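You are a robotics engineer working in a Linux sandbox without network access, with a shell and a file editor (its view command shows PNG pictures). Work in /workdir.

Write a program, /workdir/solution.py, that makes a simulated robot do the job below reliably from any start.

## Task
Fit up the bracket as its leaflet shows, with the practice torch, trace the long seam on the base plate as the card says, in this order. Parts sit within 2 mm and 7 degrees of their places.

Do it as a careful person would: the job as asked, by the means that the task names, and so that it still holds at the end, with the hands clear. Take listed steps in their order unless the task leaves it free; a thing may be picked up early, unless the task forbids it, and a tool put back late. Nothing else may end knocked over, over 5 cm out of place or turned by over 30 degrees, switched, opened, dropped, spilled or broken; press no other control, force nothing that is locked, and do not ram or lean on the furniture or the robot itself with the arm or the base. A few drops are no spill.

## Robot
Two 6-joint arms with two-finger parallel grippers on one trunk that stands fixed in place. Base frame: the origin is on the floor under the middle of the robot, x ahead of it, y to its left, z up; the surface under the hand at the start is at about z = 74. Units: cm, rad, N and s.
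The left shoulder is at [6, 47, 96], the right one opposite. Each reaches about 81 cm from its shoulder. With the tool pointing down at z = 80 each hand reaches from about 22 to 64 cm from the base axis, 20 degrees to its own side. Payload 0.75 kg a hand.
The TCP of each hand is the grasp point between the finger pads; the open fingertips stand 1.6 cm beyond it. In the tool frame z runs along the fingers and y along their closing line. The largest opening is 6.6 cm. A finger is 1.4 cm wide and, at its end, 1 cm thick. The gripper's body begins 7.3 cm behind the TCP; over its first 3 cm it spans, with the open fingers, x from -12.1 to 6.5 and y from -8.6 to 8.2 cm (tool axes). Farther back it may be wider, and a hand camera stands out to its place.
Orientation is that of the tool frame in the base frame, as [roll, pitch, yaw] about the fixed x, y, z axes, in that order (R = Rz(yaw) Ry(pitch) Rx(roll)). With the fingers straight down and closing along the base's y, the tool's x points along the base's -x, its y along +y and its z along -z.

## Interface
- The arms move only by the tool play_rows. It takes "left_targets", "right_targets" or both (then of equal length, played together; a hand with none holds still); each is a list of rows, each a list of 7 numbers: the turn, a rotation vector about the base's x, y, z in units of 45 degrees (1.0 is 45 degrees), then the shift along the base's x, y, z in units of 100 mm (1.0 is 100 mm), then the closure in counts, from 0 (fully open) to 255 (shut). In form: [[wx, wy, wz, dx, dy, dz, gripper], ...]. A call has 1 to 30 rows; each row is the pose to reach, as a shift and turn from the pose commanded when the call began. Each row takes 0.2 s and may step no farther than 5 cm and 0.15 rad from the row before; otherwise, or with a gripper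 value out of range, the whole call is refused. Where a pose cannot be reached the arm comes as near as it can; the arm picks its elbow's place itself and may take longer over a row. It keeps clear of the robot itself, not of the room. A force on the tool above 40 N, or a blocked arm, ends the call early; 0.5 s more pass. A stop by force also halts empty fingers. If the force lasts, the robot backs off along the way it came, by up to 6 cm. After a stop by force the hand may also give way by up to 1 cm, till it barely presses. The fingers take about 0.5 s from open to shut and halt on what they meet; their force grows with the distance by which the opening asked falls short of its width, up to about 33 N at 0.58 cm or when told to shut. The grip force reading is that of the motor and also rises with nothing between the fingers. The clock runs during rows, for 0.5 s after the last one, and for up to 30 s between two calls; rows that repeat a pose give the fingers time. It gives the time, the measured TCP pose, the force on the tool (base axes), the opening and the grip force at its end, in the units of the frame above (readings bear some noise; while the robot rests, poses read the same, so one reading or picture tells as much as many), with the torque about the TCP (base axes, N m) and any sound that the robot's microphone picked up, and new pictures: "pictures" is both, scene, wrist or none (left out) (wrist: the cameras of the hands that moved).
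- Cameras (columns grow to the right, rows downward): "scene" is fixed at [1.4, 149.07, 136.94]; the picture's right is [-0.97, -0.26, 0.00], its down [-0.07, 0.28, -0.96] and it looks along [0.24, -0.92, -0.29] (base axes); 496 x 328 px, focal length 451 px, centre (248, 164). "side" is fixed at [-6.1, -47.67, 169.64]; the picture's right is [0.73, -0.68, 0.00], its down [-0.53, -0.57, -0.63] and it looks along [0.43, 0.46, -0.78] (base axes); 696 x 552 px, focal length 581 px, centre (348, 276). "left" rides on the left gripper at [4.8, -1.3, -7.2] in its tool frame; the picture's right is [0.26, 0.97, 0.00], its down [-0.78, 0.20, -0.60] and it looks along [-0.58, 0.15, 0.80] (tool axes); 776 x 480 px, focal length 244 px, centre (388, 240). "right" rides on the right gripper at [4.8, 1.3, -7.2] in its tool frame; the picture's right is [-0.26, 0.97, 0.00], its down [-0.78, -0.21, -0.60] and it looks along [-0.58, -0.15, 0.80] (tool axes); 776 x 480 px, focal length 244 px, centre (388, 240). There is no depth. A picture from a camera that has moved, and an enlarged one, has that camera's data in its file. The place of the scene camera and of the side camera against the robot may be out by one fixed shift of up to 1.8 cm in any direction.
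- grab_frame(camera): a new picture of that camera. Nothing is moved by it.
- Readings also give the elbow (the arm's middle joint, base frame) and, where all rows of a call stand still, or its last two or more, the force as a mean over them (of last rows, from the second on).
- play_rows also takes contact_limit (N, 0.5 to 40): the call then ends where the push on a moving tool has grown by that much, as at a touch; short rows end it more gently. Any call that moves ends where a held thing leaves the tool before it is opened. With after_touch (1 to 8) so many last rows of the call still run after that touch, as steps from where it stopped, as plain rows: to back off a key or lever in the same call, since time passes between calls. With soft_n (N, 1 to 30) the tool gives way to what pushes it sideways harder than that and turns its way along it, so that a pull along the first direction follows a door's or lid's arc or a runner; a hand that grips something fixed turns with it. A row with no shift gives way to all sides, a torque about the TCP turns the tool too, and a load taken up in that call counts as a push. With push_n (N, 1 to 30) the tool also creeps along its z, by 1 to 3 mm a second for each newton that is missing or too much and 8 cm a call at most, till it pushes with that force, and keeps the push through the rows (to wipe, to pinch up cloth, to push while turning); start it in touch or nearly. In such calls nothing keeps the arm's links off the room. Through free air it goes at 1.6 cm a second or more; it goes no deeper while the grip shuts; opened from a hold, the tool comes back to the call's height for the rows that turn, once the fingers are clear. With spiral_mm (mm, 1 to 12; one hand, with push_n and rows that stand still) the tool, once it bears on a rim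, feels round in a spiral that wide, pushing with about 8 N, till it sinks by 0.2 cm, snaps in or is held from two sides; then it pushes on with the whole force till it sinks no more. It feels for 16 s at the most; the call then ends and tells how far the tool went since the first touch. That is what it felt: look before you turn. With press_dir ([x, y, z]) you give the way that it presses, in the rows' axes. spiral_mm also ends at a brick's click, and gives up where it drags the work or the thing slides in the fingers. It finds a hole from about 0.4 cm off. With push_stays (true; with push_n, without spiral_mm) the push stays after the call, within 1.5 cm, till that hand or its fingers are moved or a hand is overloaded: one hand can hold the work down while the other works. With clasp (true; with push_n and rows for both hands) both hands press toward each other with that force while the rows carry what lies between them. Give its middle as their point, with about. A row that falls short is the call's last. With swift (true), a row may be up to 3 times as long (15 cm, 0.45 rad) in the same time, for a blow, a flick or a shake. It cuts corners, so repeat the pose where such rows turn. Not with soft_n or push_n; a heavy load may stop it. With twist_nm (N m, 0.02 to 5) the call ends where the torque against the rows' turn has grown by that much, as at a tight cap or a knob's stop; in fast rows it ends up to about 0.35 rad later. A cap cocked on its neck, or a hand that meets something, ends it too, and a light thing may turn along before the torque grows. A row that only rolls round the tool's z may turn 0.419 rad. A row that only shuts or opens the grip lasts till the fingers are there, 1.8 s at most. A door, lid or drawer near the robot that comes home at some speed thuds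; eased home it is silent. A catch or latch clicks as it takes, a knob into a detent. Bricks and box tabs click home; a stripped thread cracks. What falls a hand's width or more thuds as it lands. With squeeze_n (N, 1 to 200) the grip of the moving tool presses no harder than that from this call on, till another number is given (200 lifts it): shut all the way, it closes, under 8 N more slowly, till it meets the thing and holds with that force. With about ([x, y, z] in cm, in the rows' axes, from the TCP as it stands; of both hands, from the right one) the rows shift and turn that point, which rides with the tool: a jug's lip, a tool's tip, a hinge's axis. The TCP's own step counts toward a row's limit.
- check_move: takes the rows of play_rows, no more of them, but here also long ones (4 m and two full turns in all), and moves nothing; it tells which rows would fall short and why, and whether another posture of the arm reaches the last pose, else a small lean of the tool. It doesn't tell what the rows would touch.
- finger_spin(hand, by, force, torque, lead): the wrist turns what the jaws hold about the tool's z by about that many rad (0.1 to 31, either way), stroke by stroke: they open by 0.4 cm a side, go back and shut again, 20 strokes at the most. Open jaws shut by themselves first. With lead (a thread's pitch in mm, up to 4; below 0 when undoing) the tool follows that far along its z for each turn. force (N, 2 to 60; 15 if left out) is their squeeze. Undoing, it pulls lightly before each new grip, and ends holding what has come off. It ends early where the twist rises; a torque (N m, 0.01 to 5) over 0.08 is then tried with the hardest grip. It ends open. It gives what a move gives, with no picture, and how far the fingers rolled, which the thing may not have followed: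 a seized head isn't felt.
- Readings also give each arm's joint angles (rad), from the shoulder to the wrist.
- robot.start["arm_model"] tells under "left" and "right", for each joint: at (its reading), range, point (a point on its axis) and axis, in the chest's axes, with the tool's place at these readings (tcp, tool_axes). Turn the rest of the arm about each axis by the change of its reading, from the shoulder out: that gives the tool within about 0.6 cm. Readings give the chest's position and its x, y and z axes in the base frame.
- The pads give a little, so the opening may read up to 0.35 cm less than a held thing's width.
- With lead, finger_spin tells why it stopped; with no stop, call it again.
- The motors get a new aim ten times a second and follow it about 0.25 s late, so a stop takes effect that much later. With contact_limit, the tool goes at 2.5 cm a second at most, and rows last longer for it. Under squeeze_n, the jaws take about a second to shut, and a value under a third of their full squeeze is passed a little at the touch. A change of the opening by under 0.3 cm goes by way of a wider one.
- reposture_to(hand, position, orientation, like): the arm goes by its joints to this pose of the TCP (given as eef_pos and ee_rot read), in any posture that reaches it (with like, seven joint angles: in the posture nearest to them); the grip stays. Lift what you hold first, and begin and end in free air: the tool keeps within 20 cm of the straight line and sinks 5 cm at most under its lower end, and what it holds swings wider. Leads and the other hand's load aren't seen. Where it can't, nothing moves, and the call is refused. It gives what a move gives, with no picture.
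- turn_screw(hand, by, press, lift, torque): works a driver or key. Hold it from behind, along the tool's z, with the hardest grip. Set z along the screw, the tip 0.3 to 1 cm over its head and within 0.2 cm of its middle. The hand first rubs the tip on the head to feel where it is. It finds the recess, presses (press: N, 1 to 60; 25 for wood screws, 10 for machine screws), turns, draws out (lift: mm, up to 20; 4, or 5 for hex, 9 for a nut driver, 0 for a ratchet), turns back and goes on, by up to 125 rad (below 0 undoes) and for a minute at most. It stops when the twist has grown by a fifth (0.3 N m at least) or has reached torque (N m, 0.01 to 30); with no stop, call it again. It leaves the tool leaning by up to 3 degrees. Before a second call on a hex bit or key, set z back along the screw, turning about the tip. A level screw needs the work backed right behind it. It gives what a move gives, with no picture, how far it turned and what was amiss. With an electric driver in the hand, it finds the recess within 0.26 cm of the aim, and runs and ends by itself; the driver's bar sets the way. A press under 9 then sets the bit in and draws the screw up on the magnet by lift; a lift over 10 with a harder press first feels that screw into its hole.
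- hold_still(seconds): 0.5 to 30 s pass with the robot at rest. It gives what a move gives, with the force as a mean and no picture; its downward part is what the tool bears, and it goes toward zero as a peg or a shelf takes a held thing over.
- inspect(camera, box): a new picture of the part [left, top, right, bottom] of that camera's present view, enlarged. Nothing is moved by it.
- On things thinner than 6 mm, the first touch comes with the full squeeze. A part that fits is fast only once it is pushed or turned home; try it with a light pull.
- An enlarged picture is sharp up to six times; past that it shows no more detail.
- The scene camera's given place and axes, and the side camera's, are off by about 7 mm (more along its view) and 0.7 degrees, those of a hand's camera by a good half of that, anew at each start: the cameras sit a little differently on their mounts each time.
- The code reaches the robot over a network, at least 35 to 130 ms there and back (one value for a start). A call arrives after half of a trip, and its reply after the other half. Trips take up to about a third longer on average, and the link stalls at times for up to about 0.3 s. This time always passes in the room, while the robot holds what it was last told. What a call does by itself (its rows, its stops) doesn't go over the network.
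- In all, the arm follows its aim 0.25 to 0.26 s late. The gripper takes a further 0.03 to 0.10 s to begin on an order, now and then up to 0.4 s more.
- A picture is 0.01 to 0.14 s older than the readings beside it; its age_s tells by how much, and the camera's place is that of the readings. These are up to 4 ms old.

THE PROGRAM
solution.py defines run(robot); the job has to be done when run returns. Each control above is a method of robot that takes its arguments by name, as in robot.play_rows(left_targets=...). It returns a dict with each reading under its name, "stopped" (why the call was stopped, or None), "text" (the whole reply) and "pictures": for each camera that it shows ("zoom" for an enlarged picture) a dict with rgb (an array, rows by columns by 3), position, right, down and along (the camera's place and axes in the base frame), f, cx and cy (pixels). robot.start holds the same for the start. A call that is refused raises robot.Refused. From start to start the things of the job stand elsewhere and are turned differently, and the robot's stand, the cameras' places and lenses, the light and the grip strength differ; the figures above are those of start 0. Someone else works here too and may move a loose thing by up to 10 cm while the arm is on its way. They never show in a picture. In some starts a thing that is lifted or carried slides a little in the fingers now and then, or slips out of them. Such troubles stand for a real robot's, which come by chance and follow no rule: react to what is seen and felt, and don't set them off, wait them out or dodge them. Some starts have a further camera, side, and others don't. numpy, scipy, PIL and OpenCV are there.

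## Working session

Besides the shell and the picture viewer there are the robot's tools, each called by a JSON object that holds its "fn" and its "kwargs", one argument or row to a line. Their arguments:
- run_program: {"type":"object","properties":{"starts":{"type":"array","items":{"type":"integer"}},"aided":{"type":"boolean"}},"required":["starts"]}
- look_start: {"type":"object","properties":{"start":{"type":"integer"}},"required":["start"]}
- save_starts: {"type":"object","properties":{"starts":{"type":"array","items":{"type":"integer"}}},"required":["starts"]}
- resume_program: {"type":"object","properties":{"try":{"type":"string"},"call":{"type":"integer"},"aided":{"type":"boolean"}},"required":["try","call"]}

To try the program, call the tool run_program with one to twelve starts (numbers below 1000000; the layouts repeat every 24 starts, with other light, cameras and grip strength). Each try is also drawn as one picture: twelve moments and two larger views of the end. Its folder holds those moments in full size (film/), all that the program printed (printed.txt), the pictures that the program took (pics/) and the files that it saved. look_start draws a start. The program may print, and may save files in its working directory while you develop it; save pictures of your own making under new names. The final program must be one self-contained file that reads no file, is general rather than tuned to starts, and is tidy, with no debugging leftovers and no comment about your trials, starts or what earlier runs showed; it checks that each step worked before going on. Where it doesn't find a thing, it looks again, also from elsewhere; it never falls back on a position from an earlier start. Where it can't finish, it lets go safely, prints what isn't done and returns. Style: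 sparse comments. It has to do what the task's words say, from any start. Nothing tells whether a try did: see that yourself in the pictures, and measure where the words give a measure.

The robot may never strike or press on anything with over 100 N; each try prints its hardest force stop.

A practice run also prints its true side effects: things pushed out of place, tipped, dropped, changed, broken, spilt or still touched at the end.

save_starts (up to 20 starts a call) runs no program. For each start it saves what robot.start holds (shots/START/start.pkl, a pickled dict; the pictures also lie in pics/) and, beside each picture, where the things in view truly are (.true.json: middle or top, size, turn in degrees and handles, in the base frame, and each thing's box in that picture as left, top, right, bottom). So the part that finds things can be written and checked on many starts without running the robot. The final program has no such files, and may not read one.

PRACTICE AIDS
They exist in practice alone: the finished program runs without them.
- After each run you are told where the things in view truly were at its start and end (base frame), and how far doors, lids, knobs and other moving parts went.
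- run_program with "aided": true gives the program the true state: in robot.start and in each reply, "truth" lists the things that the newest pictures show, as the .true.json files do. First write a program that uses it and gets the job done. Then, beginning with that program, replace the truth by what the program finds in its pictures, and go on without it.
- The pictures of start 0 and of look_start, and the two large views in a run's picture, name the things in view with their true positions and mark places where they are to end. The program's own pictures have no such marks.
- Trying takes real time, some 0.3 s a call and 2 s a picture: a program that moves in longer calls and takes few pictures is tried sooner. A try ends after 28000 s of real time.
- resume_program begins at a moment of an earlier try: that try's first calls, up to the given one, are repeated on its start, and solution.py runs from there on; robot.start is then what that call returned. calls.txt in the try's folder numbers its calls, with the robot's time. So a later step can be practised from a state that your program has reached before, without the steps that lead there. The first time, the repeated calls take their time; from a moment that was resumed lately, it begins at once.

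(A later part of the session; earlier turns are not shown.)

```bash
cd /workdir && cat src/g_rig.py src/j_grasps.py
```

```text
# ---------------------------------------------------------------- moving the arms

class Arm:
    """One arm's readings, and the lead that its commands need over its sticking joints."""

    def __init__(self, hand, reply):
        self.hand, self.closure, self.bias, self.sure = hand, 0, np.zeros(6), False
        self.read(reply)
        self.aim = self.q

    def read(self, reply):
        self.pose = pose(reply[self.hand + '_eef_pos'], Rotation.from_euler('xyz', reply[self.hand + '_ee_rot']).as_matrix())
        self.q, self.angles = joints_for(self.hand, self.pose), reply[self.hand + '_joint angles']
        if np.isnan(self.q).any():
            self.q = np.delete(self.angles, 2) * ([-1, 1, 1, -1, 1, -1] if self.hand == 'left' else 1)
        self.width = reply[self.hand + '_width']
        self.force = np.array(reply[self.hand + '_contact_force'])

    def aims_for(self, path, rest, weight):
        """Joint commands, a row each, for a path. At rest they lie amid the friction, where the joints do not creep."""
        path = np.vstack([[self.q] * 3, path] + [path[-1]] * 3 * rest)
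        recent = (path[3:] - path[:-3]) / 3 + path[3:] - path[2:-1]
        aims = [self.aim]
        for aim in path[3:] + joint_lag(self.hand, path[3:], np.tanh(recent / 0.0005), weight) + self.bias:
            shift, turn = gap(*tool_at(self.hand, [aim, aims[-1]]))
            aims.extend(np.linspace(aims[-1], aim, int(max(shift / 4.5, turn / 0.12)) + 2)[1:])
        return np.array(aims[1:])

    def stopped_on(self, aims, why):
        """Work out where a stop left the command."""
        if "row's line" in why:
            row = int(why.split(' row ')[1].split()[0])
            self.aim = np.vstack([self.aim, aims])[row - 1:row + 1].mean(0)
        else:
            self.aim, self.sure = self.q, False


class Rig:
    def __init__(self, robot):
        self.robot, self.belief, self.rng = robot, Belief(), np.random.default_rng(0)
        self.arms = {hand: Arm(hand, robot.start) for hand in HANDS}
        self.things, self.heard = [], []
        self.where = self.belief.where
        for hand, arm in self.arms.items():
            self.belief.unknowns(hand + ' errors', 36)
            self.belief.put(hand, None, arm.pose, *WOBBLE)
            self.belief.rewrite(hand, self.error_map(hand, 1, tool_error(hand, arm.q, np.eye(36)).T))
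            for q in USUAL_POSTURES * ([-1, 1, 1, -1, 1, -1] if hand == 'left' else 1):
                self.belief.measure(self.error_map(hand, 0, tool_error(hand, q, np.eye(36)).T)[3:], np.zeros(3), 0.8)
        self.take_readings(robot.start)

    def error_map(self, hand, keep, F):
        J = np.zeros((6, len(self.belief.P)))
        J[:, self.belief.span[hand]], J[:, self.belief.span[hand + ' errors']] = keep * np.eye(6), F
        return J

    def take_readings(self, reply):
        self.heard += [line for line in reply['text'].splitlines() if line.startswith('heard')]
        for hand, arm in self.arms.items():
            before, wobble = arm.q, self.wobble(hand)
            arm.read(reply)
            keep = self.likeness(before, arm.q) if (before != arm.q).any() else np.ones(6)
            F, F_before = (tool_error(hand, q, np.eye(36)).T for q in (arm.q, before))
            self.belief.fix(hand, None, arm.pose @ nudge(F @ self.belief.values[hand + ' errors'] + keep * wobble))
            self.belief.rewrite(hand, self.error_map(hand, keep, F - keep[:, None] * F_before))
            self.belief.loosen(hand, *np.sqrt(1 - keep[2:4] ** 2) * WOBBLE)
            for k in (-1, 1):
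                self.belief.fix(f'{hand} finger {k}', hand, pose(EY * k * arm.width / 2))

    @staticmethod
    def likeness(a, b):
        return np.exp(-norm(a - b, axis=-1)[..., None] / 0.8) * np.repeat([0.88, 0.99], 3)

    def wobble(self, hand):
        """What is known of the tool's error here, beyond what its parameters tell."""
        arm = self.arms[hand]
        return twist_of(inv(arm.pose) @ self.where(hand)) - tool_error(hand, arm.q, self.belief.values[hand + ' errors'])

    def error_at(self, hand, q):
        wobble = self.likeness(q, self.arms[hand].q) * self.wobble(hand)
        return nudge(tool_error(hand, q, self.belief.values[hand + ' errors']) + wobble)

    def true_pose(self, hand, q):
        return tool_at(hand, q) @ self.error_at(hand, q)

    def joints(self, hand, T, rounds=2):
        """The readings at which the tool truly is at these poses."""
        shape, T = T.shape[:-2], T.reshape(-1, 4, 4)
        q = joints_for(hand, T @ inv(self.error_at(hand, self.arms[hand].q)))
        for _ in range(rounds):
            ok = leeway(q) > -0.3
            q[ok] = joints_for(hand, T[ok] @ inv(self.error_at(hand, q[ok])))
        return q.reshape(shape + (6,))

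    def held(self, hand):
        return next((name for name in self.things if self.belief.parent[name] == hand), None)

    def weight(self, hand):
        return WEIGHT[kind_of(self.held(hand))] if self.held(hand) else 0

    def scenery(self, skip=()):
        return [(STAND, np.eye(4))] + [(shape_of(name), self.where(name)) for name in self.things
                                      if name not in skip and self.belief.parent[name] not in HANDS]

    def arm_bulk(self, hand, skip=(), q=None):
        arm, load = self.arms[hand], self.held(hand)
        T, q = (self.where(hand), arm.q) if q is None else (self.true_pose(hand, q), q)
        bulk = hand_bulk(hand, T, arm.width) + [(LIMB, part) for part in limbs(hand, q)]
        return bulk + ([(shape_of(load), T @ self.where(load, hand))] if load and load not in skip else [])

    def obstacles(self, hand, skip=()):
        return self.scenery(skip) + self.arm_bulk(other(hand), skip)

    def skin(self, hand):
        load, skin = self.held(hand), hand_skin(hand, self.arms[hand].width)
        return np.vstack([skin, apply(self.where(load, hand), SKINS[kind_of(load)])]) if load else skin

    def room(self, hand, q, skin, obstacles, most=2.5, floor=TABLE):
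        """The least clearance of hand and forearm in each of the postures (N, 6)."""
        if len(q) > 400:
            return np.concatenate([self.room(hand, part, skin, obstacles, most, floor) for part in np.array_split(q, 2)])
        T, forearm = self.true_pose(hand, q), limbs(hand, q)[1]
        points = np.concatenate([apply(T, skin), apply(forearm, FOREARM_SKIN)], 1)
        own = apply(inv(forearm) @ T, skin[norm(skin[:, :2], axis=1) > 6])
        own = norm(own - np.clip(own[..., 2:], 0, 26) * EZ, axis=-1) - 3
        doubt = np.r_[ramp(-skin[:, 2], 2, 8) * 0.4, np.zeros(len(FOREARM_SKIN))]
        return np.minimum((distances(points, obstacles, most + 0.4, floor) - doubt).min(1), own.min(1, initial=most) * 3)

    def play(self, hand, path, rest=True, push=0, learn=False, **options):
        """Follow joint readings, one a row, bearing down with the push (N). Gives the last reply."""
        arm = self.arms[hand]
        if not arm.sure:
            self.restate(hand)
        aims = arm.aims_for(path, rest, self.weight(hand) - push)
        for part in np.array_split(aims, len(aims) // 25 + 1):
            start, poses = tool_at(hand, arm.aim), tool_at(hand, part)
            rows = np.c_[rotvec(poses[:, :3, :3] @ start[:3, :3].T) / (np.pi / 4), (poses[:, :3, 3] - start[:3, 3]) / 10,
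                         np.full(len(poses), arm.closure)]
            reply = self.robot.play_rows(**{hand + '_targets': rows.tolist()}, **options)
            self.take_readings(reply)
            if reply['stopped']:
                arm.stopped_on(part, reply['stopped'])
                return reply
            arm.aim = part[-1]
        if rest or learn:
            arm.bias = np.clip(arm.bias + 0.4 * (path[-1] - arm.q), -0.012, 0.012)
        return reply

    def restate(self, hand):
        """Rows count from the commanded pose, which no reading gives: command it outright, where the robot lets it."""
        arm = self.arms[hand]
        aim = arm.q + joint_lag(hand, arm.q, 0, self.weight(hand))
        T = tool_at(hand, aim)
        try:
            self.take_readings(self.robot.reposture_to(
                hand=hand, position=T[:3, 3].tolist(), like=list(arm.angles),
                orientation=Rotation.from_matrix(T[:3, :3]).as_euler('xyz').tolist()))
        except self.robot.Refused:
            return
        arm.aim, arm.bias, arm.sure = aim, np.zeros(6), True

    def line(self, hand, start, goal, step=1.0):
        shift, turn = gap(start, goal)
        return self.joints(hand, between(start, goal, int(max(shift, turn * 25) / step) + 1))

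    def slide(self, hand, goal, step=1.0, **options):
        """Move the tool in a straight line."""
        path = self.line(hand, self.where(hand), goal, step)
        if leeway(path).min() < -0.1:
            raise Trouble(f'the {hand} hand cannot reach there')
        return self.play(hand, sparing(hand, self.arms[hand].q, path, self.weight(hand)), **options)

    def settle(self, hand, goal, point=(0, 0, 0), tolerance=0.05, upright=0.4, tries=6):
        """Creep till that point of the tool is where the goal puts it, its height counting by `upright`."""
        arm, point, weights = self.arms[hand], np.asarray(point, float), np.array([2, 2, 2, 1, 1, upright])
        for attempt in range(tries + 1):
            T = self.where(hand)
            miss = np.r_[rotvec(goal[:3, :3] @ T[:3, :3].T), apply(goal, point) - apply(T, point)]
            if attempt == tries or (norm((miss * weights)[3:]) < tolerance and norm(miss[:3]) < 0.015 + tolerance / 20):
                return norm((miss * weights)[3:])
            J = jacobian(hand, arm.q, point)
            for used in ([3, 4, 5], [0, 3, 4, 5], [0, 2, 3, 4, 5], range(6)):
                step = np.zeros(6)
                step[used] = np.linalg.lstsq(J[:, used] * weights[:, None], miss * weights, rcond=1e-3)[0]
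                left = (miss - J @ step) * weights
                if norm(left[3:]) < 0.6 * tolerance and norm(left[:3]) < 0.02:
                    break
            path = np.linspace(arm.q, arm.q + step, int(norm(miss[3:]) / 0.6 + norm(miss[:3]) / 0.04) + 2)[1:]
            self.play(hand, sparing(hand, arm.q, path, self.weight(hand)))

    def grip(self, hand, opening, **options):
        """Open or shut the fingers, a little at a time."""
        arm = self.arms[hand]
        start = min(arm.width + 0.4 * (opening > arm.width), MOST_OPEN)
        widths = np.linspace(start, min(opening, MOST_OPEN), int(abs(opening - start) / 0.8) + 3)[1:]
        rows = [[0, 0, 0, 0, 0, 0, round(255 * (1 - width / MOST_OPEN))] for width in np.r_[widths, widths[-1]]]
        arm.closure = rows[-1][-1]
        reply = self.robot.play_rows(**{hand + '_targets': rows}, **options)
        self.take_readings(reply)
        return self.arms[hand].width

    def steps(self, hand, a, b):
        shift, turn = gap(*tool_at(hand, [a, b]))
        return np.linspace(a, b, int(max(shift / 2.2, turn / 0.085, abs(a - b).max() / 0.085)) + 2)[1:]

    def route(self, hand, goal):
        """A path of joint readings to the goal that keeps clear of everything, or None."""
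        start, skin, obstacles = self.arms[hand].q, self.skin(hand), self.obstacles(hand)
        ends = self.true_pose(hand, np.array([start, goal]))
        end_room = self.room(hand, np.array([start, goal]), skin, obstacles)

        def clear(path):
            away = norm(self.true_pose(hand, path)[:, None, :3, 3] - ends[:, :3, 3], axis=-1)
            need = np.minimum(2.0, (end_room - 0.25 + 0.15 * away).min(1))
            return self.room(hand, path, skin, obstacles) >= need

        ups = [shifted(T, way * d) for T in ends for way in (EZ, -T[:3, 2], unit(SHOULDER[hand] + 25 * EZ - T[:3, 3]))
               for d in (4, 9, 16)]
        blends = start + (goal - start) * self.rng.uniform(0, 1, (90, 6))
        blends += self.rng.normal(size=blends.shape) * [0.3, 0.3, 0.3, 0.3, 0.3, 0.3] - [0, 0.2, 0, 0, 0, 0]
        if shoulder_load(hand, start, self.weight(hand)) > MOST_LIFT:
            folds = self.rng.uniform([-0.1, 0, -0.8, -0.8, -0.4, -0.3], [0.1, 0, 0.1, 0.8, 1.8, 0.3], (150, 6))
            folds = start + folds * self.rng.uniform(0.1, 1, (150, 1)) ** 0.5
            blends = np.vstack([blends, folds, folds[:40] - [0, 0.3, -0.2, 0, 0, 0]])
        nodes = np.vstack([self.joints(hand, np.array(ups)), blends])
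        nodes = nodes[leeway(nodes) > 0]
        nodes = np.vstack([start, goal, nodes[clear(nodes)]])
        lengths = norm((nodes[:, None] - nodes) * [2.5, 2.5, 2, 1, 1, 0.5], axis=-1) + 0.15
        loads = [shoulder_load(hand, nodes[:, None] * (1 - s) + nodes * s, self.weight(hand)) for s in (0, 0.5, 1)]
        lengths += 12 * (np.max(loads, 0) - MOST_LIFT).clip(0) * ramp(nodes[:, None, 1] - nodes[:, 1], 0, 0.03)
        checked = set()
        for _ in range(400):
            before = dijkstra(lengths.T, indices=1, return_predecessors=True)[1]
            if before[0] < 0:
                break
            order = [0]
            while order[-1] != 1:
                order.append(before[order[-1]])
            for a, b in zip(order, order[1:]):
                if (a, b) not in checked and not clear(self.steps(hand, nodes[a], nodes[b])).all():
                    lengths[a, b] = lengths[b, a] = 0
                    break
                checked.add((a, b))
            else:
                return np.vstack([self.steps(hand, nodes[a], nodes[b]) for a, b in zip(order, order[1:])])
        return None

    def travel(self, hand, goal):
        path = self.route(hand, goal)
        if path is None:
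            raise Trouble(f'no free way for the {hand} arm')
        stopped = self.play(hand, path)['stopped']
        if stopped:
            raise Trouble(f'the {hand} arm was stopped: {stopped}')


# ---------------------------------------------------------------- ways to hold and to lay down each thing

PAD_END, PAD_HALF_WIDTH, BACK_OFF = 1.6, 0.7, 4.0
Grasp = namedtuple('Grasp', 'pose width opening cost')
CENTRE_OF_MASS = {'base': (0, 0, 0), 'web': (0, 0, 2.9), 'gusset': (0.3, 0, 1.9), 'end': (0.2, 0, 2.9),
                  'pin': (0, 0, 1.0), 'torch': (0, 2, 0)}
DEEP, SHALLOW = (2.0, 2.9), (0.42, 0.8, 1.1, 1.45, 2.0)


def box_outline(a0, a1, b0, b1):
    return [(a0, b0), (a1, b0), (a1, b1), (a0, b1)]


# Where the pads can bear: closing axis, middle along it, width, outline in the other two axes, offsets, depths, cost.
PATCHES = {
    'base': [(1, 0, 5.8, box_outline(-11, 11, -0.3, 0.3), (-1.5, -0.9, 0, 0.9, 1.5), SHALLOW, 0),
             (2, 0, 0.6, box_outline(-11, 11, -2.9, 2.9), (0,), (3.2,), 1)],
    'web': [(1, 0, 0.5, WEB, (-3, -1.5, 0, 1.5, 3), DEEP, 0),
            (2, 3, 6, box_outline(-1, 1, -0.25, 0.25), (0,), SHALLOW[:3], 1)],
    'gusset': [(1, 0, 0.5, GUSSET, (-1.5, -0.75, 0, 0.75, 1.5), (1.5, 2.2), 0),
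               (0, 0, 3.7, box_outline(-0.25, 0.25, 0, 1.4), (-1.2, -0.8, 0, 0.8, 1.2), SHALLOW[:3], 1)],
    'end': [(1, 0, 0.5, END_PLATE, (-1.8, -0.9, 0, 0.9, 1.8), DEEP, 0),
            (0, 0, 5.2, box_outline(-0.25, 0.25, 0, 3.4), (-0.7, 0, 0.7), SHALLOW[:3], 1)],
    'pin': [(1, 0, 1.8, box_outline(-0.15, 0.15, 0, 2.3), (-0.35, 0, 0.35), (0.8, 1.1, 1.5, 1.9), 0),
            (1, 0, 0.8, box_outline(-0.15, 0.15, -2, 0), (-2.5, 0, 2.5), (0.9, 1.5), 1)],
    'torch': [(0, 0, 3, box_outline(-5.4, 5.4, -1, 1), (-2.5, 0, 2.5), (1.9, 2.7), 0),
              (2, 0, 3.4, box_outline(-0.8, 0.8, -5.4, 5.4), (-2.5, 0, 2.5), (1.9, 2.7), 0)],
}


def patch_grasps(kind, axis, middle, width, outline, offsets, depths, extra):
    plane, closing = np.delete(np.eye(3), axis, 0), np.eye(3)[axis]
    centre = plane @ CENTRE_OF_MASS[kind]
    low, high, heft = np.min(outline, 0), np.max(outline, 0), 0.12 + WEIGHT[kind] / 7
    points = grid(*(np.arange(a + 0.05, b, 0.1) for a, b in zip(low, high)))
    sides = ConvexHull(outline).equations
    points = points[(points @ sides[:, :2].T + sides[:, 2]).max(1) < 0] - centre
    for angle, offset, depth in itertools.product(rad(np.arange(0, 360, 15)), offsets, depths):
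        along, across = np.array([np.cos(angle), np.sin(angle)]), np.array([-np.sin(angle), np.cos(angle)])
        strip = points[abs(points @ across - offset) < PAD_HALF_WIDTH]
        if not len(strip):
            continue
        tip = (strip @ along).min() + depth
        borne = strip[strip @ along < tip]
        sure = ((borne @ along < tip - 0.2) & (abs(borne @ across - offset) < PAD_HALF_WIDTH - 0.15)).mean()
        lever, moment = norm(borne - borne.mean(0), axis=1).mean(), norm(borne.mean(0)) * heft
        cost = extra + (0.3 + 0.35 * moment) / (lever + 1e-3) + 1.5 * (1 - sure) + (0.5 + heft) * ramp(depth, 2.2, 0.3)
        if cost < 5.2 and len(borne) > 20:
            place = (centre + offset * across + (tip - PAD_END) * along) @ plane + middle * closing
            for flip in (-1, 1):
                yield pose(place, tool_axes(along @ plane, closing * flip)), width, min(width + 1.6, MOST_OPEN), cost


@functools.cache
def grasps_of(kind):
    found = [grasp for patch in PATCHES[kind] for grasp in patch_grasps(kind, *patch)]
    thing = [(SHAPES[kind], np.eye(4))]
    found = [grasp for grasp in found if all(
        distances(apply(grasp[0], hand_skin(hand, grasp[1] + 0.5)), thing, 1, -99).min() > 0.2 for hand in HANDS)]
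    return Grasp(*map(np.array, zip(*found)))


def backed(T, distance=BACK_OFF):
    return T @ pose(-distance * EZ)


def like_poses(kind):
    """The turns that leave a thing looking the same."""
    return spun(EZ, rad(np.arange(0, 360, 20 if kind == 'pin' else 360)))


def lying(kind, R):
    """The thing so turned, on the plane z = 0, with its centre of mass over the origin."""
    T = pose(R=R)
    return shifted(T, -np.r_[apply(T, CENTRE_OF_MASS[kind])[:2], apply(T, SHAPES[kind].corners)[:, 2].min()])


ON_EDGE = [rot(EX * np.pi / 2), rot(-EX * np.pi / 2)]
RESTS = {kind: [lying(kind, R) for R in turns] for kind, turns in {
    'base': [np.eye(3), rot(EX * np.pi)], 'web': ON_EDGE, 'gusset': ON_EDGE, 'end': ON_EDGE,
    'pin': [np.eye(3), rot(EY * np.pi / 2), rot(EX * np.pi)],
    'torch': [rot(EX * rad(13.3)), rot(EY * np.pi / 2), rot(-EY * np.pi / 2)]}.items()}
WORK_SPACE = Shape().solid(grid((-14, 14), (-7, 6), (0, 12)), None)
```

```bash
cd /workdir && cat src/k_plan.py src/p_job.py
```

```text
# ---------------------------------------------------------------- planning

HANDOVER, LAY_DOWN, LIFT, LEAST_ROOM = 2.0, 5.0, 3.0, 0.1
Step = namedtuple('Step', 'action hand grasp run')


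def with_lift(places, drag=np.zeros(3)):
    return np.stack([places, shifted(places, drag + LIFT * EZ)], -3)


def strain(hand, q, kind, lifts=True):
    """The cost of postures near the joints' limits, or near what the shoulder can lift."""
    cost, ok = np.full(len(q), np.inf), leeway(q) > 0.04
    excess = (shoulder_load(hand, q[ok], WEIGHT[kind]) - MOST_LIFT + 0.6).clip(0)
    cost[ok] = 2 * ramp(leeway(q[ok]), 0.45, 0.04) ** 2 + (2.5 * excess ** 2 if lifts else 0.6 * excess)
    return cost


def squeeze(room):
    return np.where(room > LEAST_ROOM, 1.5 * ramp(room, 0.65, LEAST_ROOM) ** 2, np.inf)


class Planner(Eyes):
    def fits(self, hand, name, grasps, runs, opens=True, lifts=False):
        """The cost of each grasp on each run of places (runs, stations, 4, 4); infinite where it does not fit."""
        run, grasp = np.indices((len(runs), len(grasps.pose))).reshape(2, -1)
        stations = [(0, BACK_OFF)] * opens + [(k, 0) for k in range(runs.shape[1])]
        postures, cost = np.zeros((len(run), 0, 6)), np.zeros(len(run))
        for k, back in stations:
            tools = runs[run, k] @ backed(grasps.pose[grasp], back)
            q = np.full((len(run), 6), np.nan)
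            high = apply(tools, PALM[hand].corners[:16])[..., 2].min(1) > TABLE + 0.5
            q[high] = self.joints(hand, tools[high], 1)
            postures = np.concatenate([postures, q[:, None]], 1)
            cost = np.maximum(cost, strain(hand, q, kind_of(name), lifts and k > 0))
            keep = np.isfinite(cost) & (abs(q - postures[:, -2:][:, 0]).max(1) < 1.2)
            run, grasp, postures, cost = run[keep], grasp[keep], postures[keep], cost[keep]
        obstacles, room = self.scenery([name]), np.ones(len(run))
        for (k, back), q in zip(stations, np.swapaxes(postures, 0, 1)):
            openings = (grasps.opening if opens and k == 0 else grasps.width)[grasp]
            for opening in np.unique(openings):
                some = (openings == opening) & (room > LEAST_ROOM)
                room[some] = np.minimum(room[some], self.room(hand, q[some], hand_skin(hand, opening), obstacles, 1))
        costs = np.full((len(runs), len(grasps.pose)), np.inf)
        costs[run, grasp] = cost + squeeze(room)
        return costs

    def fits_at(self, hand, name, grasps, places, drag=np.zeros(3)):
        """The same for picking up or laying down at each place; also gives the runs of the best of its like poses."""
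        runs = with_lift(places[:, None] @ like_poses(kind_of(name)), drag)
        costs = self.fits(hand, name, grasps, runs.reshape(-1, 2, 4, 4), lifts=True).reshape(runs.shape[:2] + (-1,))
        return costs.min(1), runs[np.arange(len(places))[:, None], costs.argmin(1)]

    def meeting_places(self, name, grasps):
        """Poses in the air for a handover, and each hand's cost for each grasp there."""
        rng = np.random.default_rng(0)
        turns = Rotation.random(500, rng).as_matrix()
        places = pose(rng.uniform([30, -10, 86], [42, 10, 93], (500, 3)), turns) @ pose(-np.array(CENTRE_OF_MASS[kind_of(name)]))
        costs = np.full((2, len(places), len(grasps.pose)), np.inf, 'f4')
        for h, hand in enumerate(HANDS):
            along = turns @ grasps.pose[:, :3, 2].T
            place, grasp = np.nonzero((along[:, 2] < 0.1) & (along[:, 1] * np.sign(SHOULDER[hand][1]) < 0.2))
            tools = places[place] @ grasps.pose[grasp]
            low = apply(tools, PALM[hand].corners)[..., 2].min(1) < TABLE + 10
            costs[h, place, grasp] = strain(hand, joints_for(hand, backed(tools, BACK_OFF / 2)), kind_of(name)) + 3 * low
        return places, costs

    def free_places(self, name, count=3):
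        """Ways to lay a thing on clear parts of the table, away from the jig."""
        kind, obstacles = kind_of(name), self.scenery([name])
        spots = grid(np.arange(32, 56, 2.5), np.arange(-45, 30, 2.5), [TABLE])
        turns = spun(EZ, rad(np.arange(0, 360, 30)))
        places = []
        for rest in RESTS[kind]:
            options = pose(spots)[:, None] @ (turns if kind != 'pin' or abs(rest[2, 2]) < 0.9 else turns[:1]) @ rest
            points = apply(options, SKINS[kind][::len(SKINS[kind]) // 40 + 1])
            room = distances(points, obstacles, 7, 0).min(-1)
            room = np.minimum(room, np.minimum(points[..., 0].min(-1) - 26, 66 - points[..., 0].max(-1)))
            room = np.minimum(room, distances(points, [(WORK_SPACE, self.where('jig'))], 7, 0).min(-1))
            merit = np.where(room > 1, room, -99) - 0.12 * norm(spots[:, :2] - [38, -8], axis=1)[:, None]
            for _ in range(count):
                best = merit.argmax(0)
                places += [options[spot, k] for k, spot in enumerate(best) if merit[spot, k] > -50]
                merit[norm(spots[:, None] - spots[best], axis=-1) < 15] = -99
        return np.array(places).reshape(-1, 4, 4)

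    def liftings(self, name):
        """Ways to take a thing up, as a lean and a drag: the web tips in its slots, the base plate may be drawn nearer."""
        parent = self.belief.parent[name]
        if parent in HANDS:
            return []
        if name == 'web' and parent == 'board':
            return [(lean, np.zeros(3)) for lean in rad([0, -12, 12, -22, 22])]
        drags = np.vstack([ring([0, 0, 0], EZ, length, 12) for length in (4, 8)]) if name == 'base' and not parent else []
        points, obstacles = apply(self.where(name), SKINS[kind_of(name)]), self.scenery([name])
        return [(0, np.zeros(3))] + [(0, drag) for drag in drags if (points + drag)[:, 0].mean() > 28
                                     and distances(points + drag, obstacles, 1, 0).min() > 0.5]

    def plan(self, name, runs, opens=True):
        """The first step on the cheapest way to hold a thing so that it can go along one of the runs, and the cost."""
        kind, holder = kind_of(name), self.belief.parent[name]
        grasps = grasps_of(kind)
        if holder in HANDS:
            now = self.where(holder, name), self.arms[holder].width, min(self.arms[holder].width + 1.6, MOST_OPEN), 0
            grasps = Grasp(*(np.concatenate([values, [value]]) for values, value in zip(grasps, now)))
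        ends = np.array([self.fits(hand, name, grasps, runs, opens) for hand in HANDS])
        finish, cost, first = ends.min(1), np.full((2, len(grasps.pose)), np.inf), {}

        def step(action, h, j, place):
            return Step(action, HANDS[h], Grasp(*(values[j] for values in grasps)), place)

        if holder in HANDS:
            cost[HANDS.index(holder), -1] = 0
            grasps.cost[-1] = np.inf
        for (h, hand), (lean, drag) in itertools.product(enumerate(HANDS), self.liftings(name)):
            wide = grasps._replace(opening=grasps.opening + abs(lean) * 11)
            costs, lifts = self.fits_at(hand, name, wide, self.where(name) @ spun(EX, [lean]), drag)
            offer = np.where(wide.opening <= MOST_OPEN, costs[0] + grasps.cost + abs(lean) * 5 + norm(drag) ** 0.5 / 2, np.inf)
            for j in np.flatnonzero(offer < cost[h]):
                cost[h, j], first[h, j] = offer[j], Step('pick', hand, Grasp(*(values[j] for values in wide)), lifts[0, j])
        least = (finish + grasps.cost).min()
        guess = grasps.cost + np.minimum(finish, HANDOVER + least)
        waiting = {HANDOVER: np.ones(cost.shape, bool), LAY_DOWN: np.ones(cost.shape, bool)}
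        meeting = resting = None
        for _ in range(500):
            total = (cost + finish).min()
            bounds = {price: np.where(open_, cost + price + least, np.inf) for price, open_ in waiting.items()}
            price = min(bounds, key=lambda key: bounds[key].min())
            h, i = np.unravel_index(bounds[price].argmin(), cost.shape)
            if not bounds[price][h, i] < total - 1.0:
                break
            waiting[price][h, i] = False
            if price == HANDOVER:
                places, costs = meeting = meeting or self.meeting_places(name, grasps)
                both = costs[h, :, i, None] + costs[1 - h]
                offer, best = np.full(cost.shape, np.inf), np.tile(both.argmin(0), (2, 1))
                offer[1 - h] = cost[h, i] + price + both.min(0)
                for j in np.array_split(np.flatnonzero(offer[1 - h] + guess[1 - h] < total), 4):
                    offer[1 - h, j] += crowding(HANDS[h], grasps, i, j)
                places = places[best][:, :, None]
            else:
                if resting is None:
                    spots = self.free_places(name, 2)
                    resting = [self.fits_at(hand, name, grasps, spots) for hand in HANDS]
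                both = resting[h][0][:, i, None] + np.array([costs for costs, _ in resting])
                offer, places = cost[h, i] + price + both.min(1), resting[h][1][both.argmin(1), i]
            for k, j in zip(*np.nonzero((offer + guess < total) & (offer + grasps.cost < cost))):
                cost[k, j] = offer[k, j] + grasps.cost[j]
                first[k, j] = first.get((h, i)) or step('pass' if price == HANDOVER else 'lay', k, j, places[k, j])
        h, j = np.unravel_index((cost + finish).argmin(), cost.shape)
        return first.get((h, j)) or step('finish', h, j, runs[ends[h, :, j].argmin()]), (cost + finish).min()


def crowding(hand, grasps, i, others):
    """The cost of the other hand taking these grasps while this hand has grasp i."""
    bulk, room = hand_bulk(hand, grasps.pose[i], grasps.opening[i]), np.ones(len(others))
    for stride, back in ((7, 0), (1, 0), (2, 1.5)):
        for opening in np.unique(grasps.opening[others]):
            some = (grasps.opening[others] == opening) & (room > LEAST_ROOM)
            skin = hand_skin(other(hand), opening)[::stride]
            gaps = distances(apply(backed(grasps.pose[others[some]], back), skin), bulk, 1.5, -99)
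            room[some] = np.minimum(room[some], (gaps - 0.7 * ramp(-skin[:, 2], 0, 7)).min(1))
    return squeeze(room - 0.1)


# ---------------------------------------------------------------- the job

Seat = namedtuple('Seat', 'parent pose depth away')
SEATS = {'base': Seat('jig', pose([0, 0, BLOCK_TOP + 0.3]), 0.8, np.zeros(3)),
         'web': Seat('base', pose([-0.4, 1.6, 0.3]), 0.6, np.zeros(3)),
         'gusset': Seat('base', pose([-5.8, -0.6, 0.3], ACROSS), 0.6, -EY),
         'end': Seat('base', pose([7.14, 0, 0.3], ACROSS), 0.6, EX)}
PIN_SEATS = [Seat('base', pose([x, 0, 0.3]), 2.0, np.zeros(3)) for x in PIN_HOLES]
SEAM = np.array([[-5.55, 1.35, 0.3], [6.89, 1.35, 0.3]])


def seat_runs(name, seat):
    seated = seat.pose @ like_poses(kind_of(name))
    return np.stack([seated, shifted(seated, seat.away + EZ * (seat.depth + 1.5))], 1)


def seam_runs():
    """Poses of the torch on the base plate from the gusset to the end plate, for each slope and each roll about the nozzle."""
    tips = np.linspace(*SEAM + [[0.35, -0.16, 0.16], [-0.35, -0.16, 0.16]], 3)
    runs = []
    for slope, roll in itertools.product(rad([40, 45, 50]), rad(np.arange(0, 360, 15))):
        middle = rot(-EX * (slope - np.pi / 4)) @ rot(NOZZLE * roll)
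        side = np.cross(middle @ NOZZLE, EX)
        runs.append([pose(tip, rot(side * lean) @ middle) @ pose(-TIP) for tip, lean in zip(tips, rad([-21, 0, 21]))])
    return np.array(runs)


class Job(Hands):
    def clear_seam_runs(self):
        runs = self.where('base') @ seam_runs()
        body = SKINS['torch'][norm(SKINS['torch'] - TIP, axis=1) > 7]
        return runs[distances(apply(runs, body), self.scenery(['torch']), 2).min((1, 2)) > 1.2]

    def trace(self):
        hand, run = self.bring('torch', self.clear_seam_runs, False)
        first, last = (self.where(None, 'base') @ T @ pose(TIP) for T in run[::2])
        tips = np.concatenate([[first], between(first, last, 72)])
        cameras = [hand, other(hand), 'side']

        def tool(tip, standoff=0.0):
            return self.where('base') @ tip @ pose(-TIP - standoff * NOZZLE) @ self.where(hand, 'torch')

        def look():
            self.find_in_hand('torch', cameras, point=apply(self.where('torch'), TIP - 2 * NOZZLE), span=12)
            note('tip', apply(self.where('torch', 'base'), TIP))
            return apply(self.where('torch', 'base'), TIP)

        self.reach(hand, tool(first, 5))
        sweep = [part for q in self.joints(hand, tool(tips[::18])) for part in self.arm_bulk(hand, q=q)]
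        self.watch(other(hand), apply(self.where('base'), tips[::8, :3, 3]), ['torch'], sweep)
        self.look(hand, self.things)
        self.look(other(hand), self.things)
        for attempt in range(3):
            for standoff in (2.0, 0.8):
                look()
                self.slide(hand, tool(first, standoff), 0.25)
            look()
            point = apply(self.where('torch', hand), TIP)
            self.settle(hand, tool(first, 0.4), point, 0.1, 1)
            self.slide(hand, tool(first), 0.1)
            self.settle(hand, tool(first), point, 0.1, 1)
            misses = [look()[1:] - SEAM[0, 1:]]
            for part in np.split(tips[1:], 4):
                self.play(hand, self.joints(hand, tool(part)), rest=False, learn=True)
                misses.append(look()[1:] - SEAM[0, 1:])
            self.slide(hand, tool(last, 4), 0.2)
            note('misses', norm(misses, axis=1))
            if norm(misses, axis=1).max() < 0.42:
                return
            self.play(hand, self.joints(hand, tool(tips[::-3], 4)))
        raise Trouble('the tip strayed from the seam')

    def put_down(self, name, places):
        hand, run = self.bring(name, lambda: with_lift(places))
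        self.lay(name, hand, run[0])
```

```bash
cd /workdir && cat src/m_skills.py
```

```text
# ---------------------------------------------------------------- handling

PARKED = {'left': np.array([-0.25, -0.45, 1.9, 0, 1.35, 0]), 'right': np.array([0.25, -0.45, 1.9, 0, 1.35, 0])}
IN_PADS = np.array([[0.15, 1, 0.15], [1, 0.1, 1]])


class Hands(Planner):
    def park(self, hand):
        if abs(self.arms[hand].q - PARKED[hand]).max() > 0.1:
            self.travel(hand, PARKED[hand])

    def reach(self, hand, T):
        """Travel to a pose, the other arm making way if need be."""
        goal, rival = self.joints(hand, T), other(hand)
        if leeway(goal) < -0.1:
            raise Trouble(f'the {hand} hand cannot reach there')
        if not self.held(rival):
            path = self.steps(hand, self.arms[hand].q, goal)
            if self.room(hand, path, self.skin(hand), [(shape, T) for shape, T in self.arm_bulk(rival)], 4, -99).min() < 4:
                self.park(rival)
        self.travel(hand, goal)
        self.check_hold(hand)

    def shape_hand(self, hand, opening):
        """Set the opening of an empty hand, away from all that its fingers could touch."""
        skin = np.vstack([hand_skin(hand, width) for width in np.linspace(self.arms[hand].width, opening, 4)])
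        if self.room(hand, self.arms[hand].q[None], skin, self.obstacles(hand)) < 0.5:
            self.park(hand)
        self.grip(hand, opening)

    def check_hold(self, hand):
        name = self.held(hand)
        if name and self.arms[hand].width < 0.12:
            self.belief.attach(name, None)
            raise Lost(name)

    def watch(self, hand, points, skip=(), sweep=()):
        """Bring a free hand to where its camera has a good view of the points, across the other hand's view."""
        arm, middle, count, uniform = self.arms[hand], points.mean(0), 900, self.rng.uniform
        along = unit(unit(middle - SHOULDER[hand]) - uniform(0, 1.2, (count, 1)) ** 2 * EZ + self.rng.normal(size=(count, 3)) * 0.6)
        turns = tool_axes(along, np.cross(EZ, along) + self.rng.normal(size=(count, 3)) * 0.4)
        mount = self.where(hand + ' camera', hand)
        ahead = mount[:3, 3] + uniform(15, 40, (count, 1)) * (EZ - uniform(0, 0.4, (count, 1)) * EX)
        q = np.vstack([arm.q, self.joints(hand, pose(middle, turns) @ pose(-ahead), 1)])
        q = q[leeway(q) > 0.05]
        q = q[self.room(hand, q, hand_skin(hand, MOST_OPEN), self.obstacles(hand) + list(sweep), 5) > 3.5]
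        eyes = self.true_pose(hand, q) @ mount
        local, sight = apply(inv(eyes), points), middle - eyes[:, :3, 3]
        seen = self.lenses[hand].shows(local, 15)
        for shape, T in hand_bulk(hand, inv(mount), arm.width)[1:]:
            seen[seen] = ~hidden(local[seen], shape, T, 0)
        for (k, point), (shape, T) in itertools.product(enumerate(points), self.obstacles(hand, skip)):
            seen[:, k] &= ~hidden(eyes[:, :3, 3] - point, shape, shifted(T, -point), -0.05)
        crossing = norm(np.cross(unit(sight), unit(middle - self.where(other(hand) + ' camera')[:3, 3])), axis=1)
        merit = seen.mean(1) ** 2 * (0.5 + crossing) / (norm(sight, axis=1) + 14) * (1 - 0.25 * (q != arm.q).any(1))
        for best in q[np.argsort(-merit)[:3]]:
            if (best == arm.q).all():
                return
            path = self.route(hand, best)
            if path is not None:
                self.play(hand, path)
                return

    def outline(self, name):
        skin = SKINS[kind_of(name)]
        return apply(self.where(name), skin[::len(skin) // 30 + 1])

    def study(self, name, cameras, point=None, span=None):
        """Look at a thing and what is round it. Gives the best share of its edges that was seen."""
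        points = self.outline(name)
        point = points.mean(0) if point is None else point
        span = span or np.ptp(points, axis=0).max() + 8
        shares = [self.look(camera, self.things, point, span).get(name) for camera in cameras if camera in self.lenses]
        return max([share for share in shares if share is not None], default=None)

    def find_in_hand(self, name, cameras, **view):
        hand = self.belief.parent[name]
        for turn, shift in ((0.02, 0.08), (0.25, 0.7)):
            self.belief.loosen(name, *IN_PADS * [[turn], [shift]], self.where(hand, name))
            if (self.study(name, cameras, **view) or 0) >= 0.5:
                return
        raise Lost(name)

    def pick(self, name, hand, grasp, run):
        """Take a thing from where it rests, or from the other hand."""
        giver, like = self.belief.parent[name], inv(self.where(name)) @ run[0]

        def goal():
            return self.where(name) @ like @ grasp.pose

        self.shape_hand(hand, grasp.opening)
        self.reach(hand, backed(goal()))
        if giver in HANDS:
            self.find_in_hand(name, [giver, hand])
        else:
            self.belief.loosen(name, [0, 0, 0.01], [0.1, 0.1, 0.02], pose(R=self.where(name)[:3, :3].T))
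            if (self.study(name, [hand]) or 0) < 0.5:
                self.watch(other(hand), self.outline(name), [name])
                if (self.study(name, [other(hand), 'side']) or 0) < 0.5:
                    raise Lost(name)
        back = self.clear_at(hand, name, like @ grasp.pose)
        self.slide(hand, backed(goal(), back))
        self.study(name, [hand, giver])
        self.settle(hand, backed(goal(), back), tolerance=0.15)
        self.slide(hand, goal(), 0.5, contact_limit=18)
        if gap(self.where(hand), goal())[0] > 0.7:
            self.slide(hand, backed(goal()))
            raise Trouble(f'the {hand} hand touched something on its way to the {name}')
        self.settle(hand, goal(), tolerance=0.1, upright=0.7)
        if apply(goal(), FINGER_SKIN)[:, 2].min() < TABLE + 0.25:
            self.slide(hand, shifted(self.where(hand), -0.2 * EZ), 0.1)
        off = twist_of(inv(self.where(hand)) @ goal()) * [0, 1, 0, 1, 0, 1]
        if abs(self.grip(hand, 0) - grasp.width + 0.1) > 0.35:
            self.let_go(hand, grasp.opening)
            raise Trouble(f'the {hand} hand missed the {name}')
        drag = (run[-1] - run[0])[:3, 3] * [1, 1, 0]
        if norm(drag) > 1:
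            self.slide(hand, shifted(self.where(hand), drag + 0.3 * EZ), 0.5)
        self.belief.put(name, hand, nudge(off) @ inv(grasp.pose), *IN_PADS * [[0.04], [0.15]])
        if giver in HANDS:
            self.steady(hand)
            self.let_go(giver, self.arms[giver].width + 1.6)
        else:
            self.slide(hand, shifted(self.where(hand), LIFT * EZ), 0.6)
        self.check_hold(hand)
        self.find_in_hand(name, [hand, giver])

    def clear_at(self, hand, name, tool):
        """How far behind a grasp the fingertips are clear of the thing."""
        skin = apply(inv(tool), SKINS[kind_of(name)])
        return min(PAD_END + 0.4 - skin[abs(skin[:, 0]) < 1.5, 2].min(initial=1), BACK_OFF)

    def steady(self, hand):
        """Take up or give up a weight without moving."""
        self.play(hand, self.arms[hand].q[None])

    def let_go(self, hand, opening):
        self.steady(hand)
        self.grip(hand, opening)
        self.slide(hand, backed(self.where(hand)), 0.7)

    def bring(self, name, runs, opens=True):
        """Get a thing into a hand that can take it along one of the runs. Gives the hand and the run."""
        for _ in range(8):
            step, cost = self.plan(name, runs(), opens)
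            if not np.isfinite(cost):
                break
            if step.action == 'finish':
                return step.hand, step.run
            holder = self.belief.parent[name]
            if step.action == 'lay':
                self.lay(name, holder, step.run[0])
            elif step.action == 'pass':
                self.reach(holder, step.run[0] @ self.where(holder, name))
                self.pick(name, step.hand, step.grasp, [self.where(name)])
            else:
                self.pick(name, step.hand, step.grasp, step.run)
        raise Trouble(f'no way to bring the {name} to its place')

    def lay(self, name, hand, place):
        self.reach(hand, shifted(place, LIFT * EZ) @ self.where(hand, name))
        self.watch(other(hand), self.outline(name), [name])
        self.find_in_hand(name, [hand, other(hand)])
        self.slide(hand, shifted(place, 0.5 * EZ) @ self.where(hand, name), 0.5)
        self.settle(hand, shifted(place, 0.5 * EZ) @ self.where(hand, name), tolerance=0.15)
        self.sink(hand, lambda height: shifted(place, height * EZ) @ self.where(hand, name))
        self.belief.put(name, None, place, 0.05, [0.3, 0.3, 0.05])
        self.let_go(hand, self.arms[hand].width + 1.6)

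    def enter(self, hand, tool, rim, foot):
        """Take a held thing's foot past the rim of its opening: by the shoulder alone, so that it cannot drift."""
        arm, entry = self.arms[hand], self.joints(hand, tool(rim - 0.05))
        down = np.eye(6)[1] / -jacobian(hand, entry, foot)[5, 1]
        self.settle(hand, self.true_pose(hand, entry - 0.3 * down), foot, 0.05, 0.3)
        note('over', (self.where(hand) - tool(rim))[:3, 3])
        drop = apply(self.where(hand) - tool(rim - 0.25), foot)[2]
        self.play(hand, np.linspace(arm.q, arm.q + drop * down, 6)[1:], rest=False)

    def sink(self, hand, tool, clicks=False):
        """Go on down to height 0, pressing a little where it sticks, and harder where a click is due."""
        def height():
            return (self.where(hand) - tool(0))[2, 3]

        push = 0
        self.heard.clear()
        for _ in range(16):
            before = height()
            self.slide(hand, tool(max(before - 0.35, -0.2)), 0.12, rest=False, push=push)
            note('sink', push, round(height(), 2), self.arms[hand].force)
            if before - height() < 0.12:
                push += 4
            if self.clicked() or push > (20 if clicks and height() < 1 else 8 if height() > 0.15 else 0):
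                return

    def clicked(self):
        return any('snap' in sound or 'click' in sound for sound in self.heard)

    def seat(self, name, seat):
        hand, run = self.bring(name, lambda: self.where(seat.parent) @ seat_runs(name, seat))
        seated, cameras = inv(self.where(seat.parent)) @ run[0], [hand, other(hand), 'side']
        is_pin, corners = kind_of(name) == 'pin', shape_of(name).corners

        def tool(height, away=0.0):
            return self.where(seat.parent) @ shifted(seated, height * EZ + away * seat.away) @ self.where(hand, name)

        self.reach(hand, tool(seat.depth + 2.5, 1.5))
        self.watch(other(hand), apply(run[0] @ inv(self.where(name)), self.outline(name)), [name])
        self.look(hand, self.things)
        self.find_in_hand(name, cameras)
        self.slide(hand, tool(seat.depth + 0.9, 0.4), 0.6, rest=False)
        for attempt in range(5):
            self.slide(hand, tool(seat.depth + 0.35), 0.2)
            self.find_in_hand(name, cameras[:2])
            self.enter(hand, tool, seat.depth, apply(self.where(name, hand), -seat.depth * EZ * (name != 'base')))
            self.sink(hand, tool, is_pin)
            self.find_in_hand(name, cameras[:2])
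            heights = apply(self.where(name, seat.parent) - seated, corners)[:, 2]
            note('down', apply(self.where(name, seat.parent) - seated, corners).mean(0), heights.max(), self.arms[hand].force)
            if heights.max() < (1.0 if is_pin else 0.25):
                break
            self.slide(hand, shifted(self.where(hand), EZ * (seat.depth + 0.6 - heights.min())), 0.3)
        else:
            raise Trouble(f'the {name} does not go in')
        self.belief.attach(name, seat.parent)
        self.let_go(hand, self.arms[hand].width + 1.6)
        self.belief.loosen(name, 0.06, 0.12)
        self.study(name, cameras[:2])
        note('seated', twist_of(inv(seated) @ self.where(name, seat.parent)))
        if is_pin and not self.clicked():
            self.press(name)

    def press(self, name):
        """Press a pin home with shut fingertips."""
        tilts = [rot(EZ * yaw) @ rot(EY * tilt) @ rot(EX * np.pi) for yaw in rad(np.arange(0, 360, 20)) for tilt in rad([-35, -20, 0, 20, 35])]
        tools = np.array([pose(R=R) @ pose([0.6 * np.sign(R[2, 0].round(2)), 0, -PAD_END]) for R in tilts])

        def top():
            return pose(apply(self.where(name), 2.4 * EZ))

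        costs = np.array([self.fits(hand, name, Grasp(tools, *np.zeros((3, len(tools)))), with_lift(top()[None]))[0] for hand in HANDS])
        h, j = np.unravel_index((costs + 2 * tools[:, 2, 2]).argmin(), costs.shape)
        hand = HANDS[h]

        def goal(height):
            return shifted(top() @ tools[j], height * EZ)

        self.shape_hand(hand, 0)
        self.reach(hand, goal(3))
        self.look(hand, self.things)
        self.slide(hand, goal(0.8))
        self.study(name, [hand])
        self.settle(hand, goal(0.5), [0, 0, PAD_END], 0.12)
        self.sink(hand, lambda height: goal(height - 0.5), True)
        self.steady(hand)
        self.slide(hand, goal(3))
        self.belief.loosen(name, 0.05, [0.05, 0.05, 0.4])
        self.study(name, [hand])
        note('pressed', self.where(name, 'base')[:3, 3])
```

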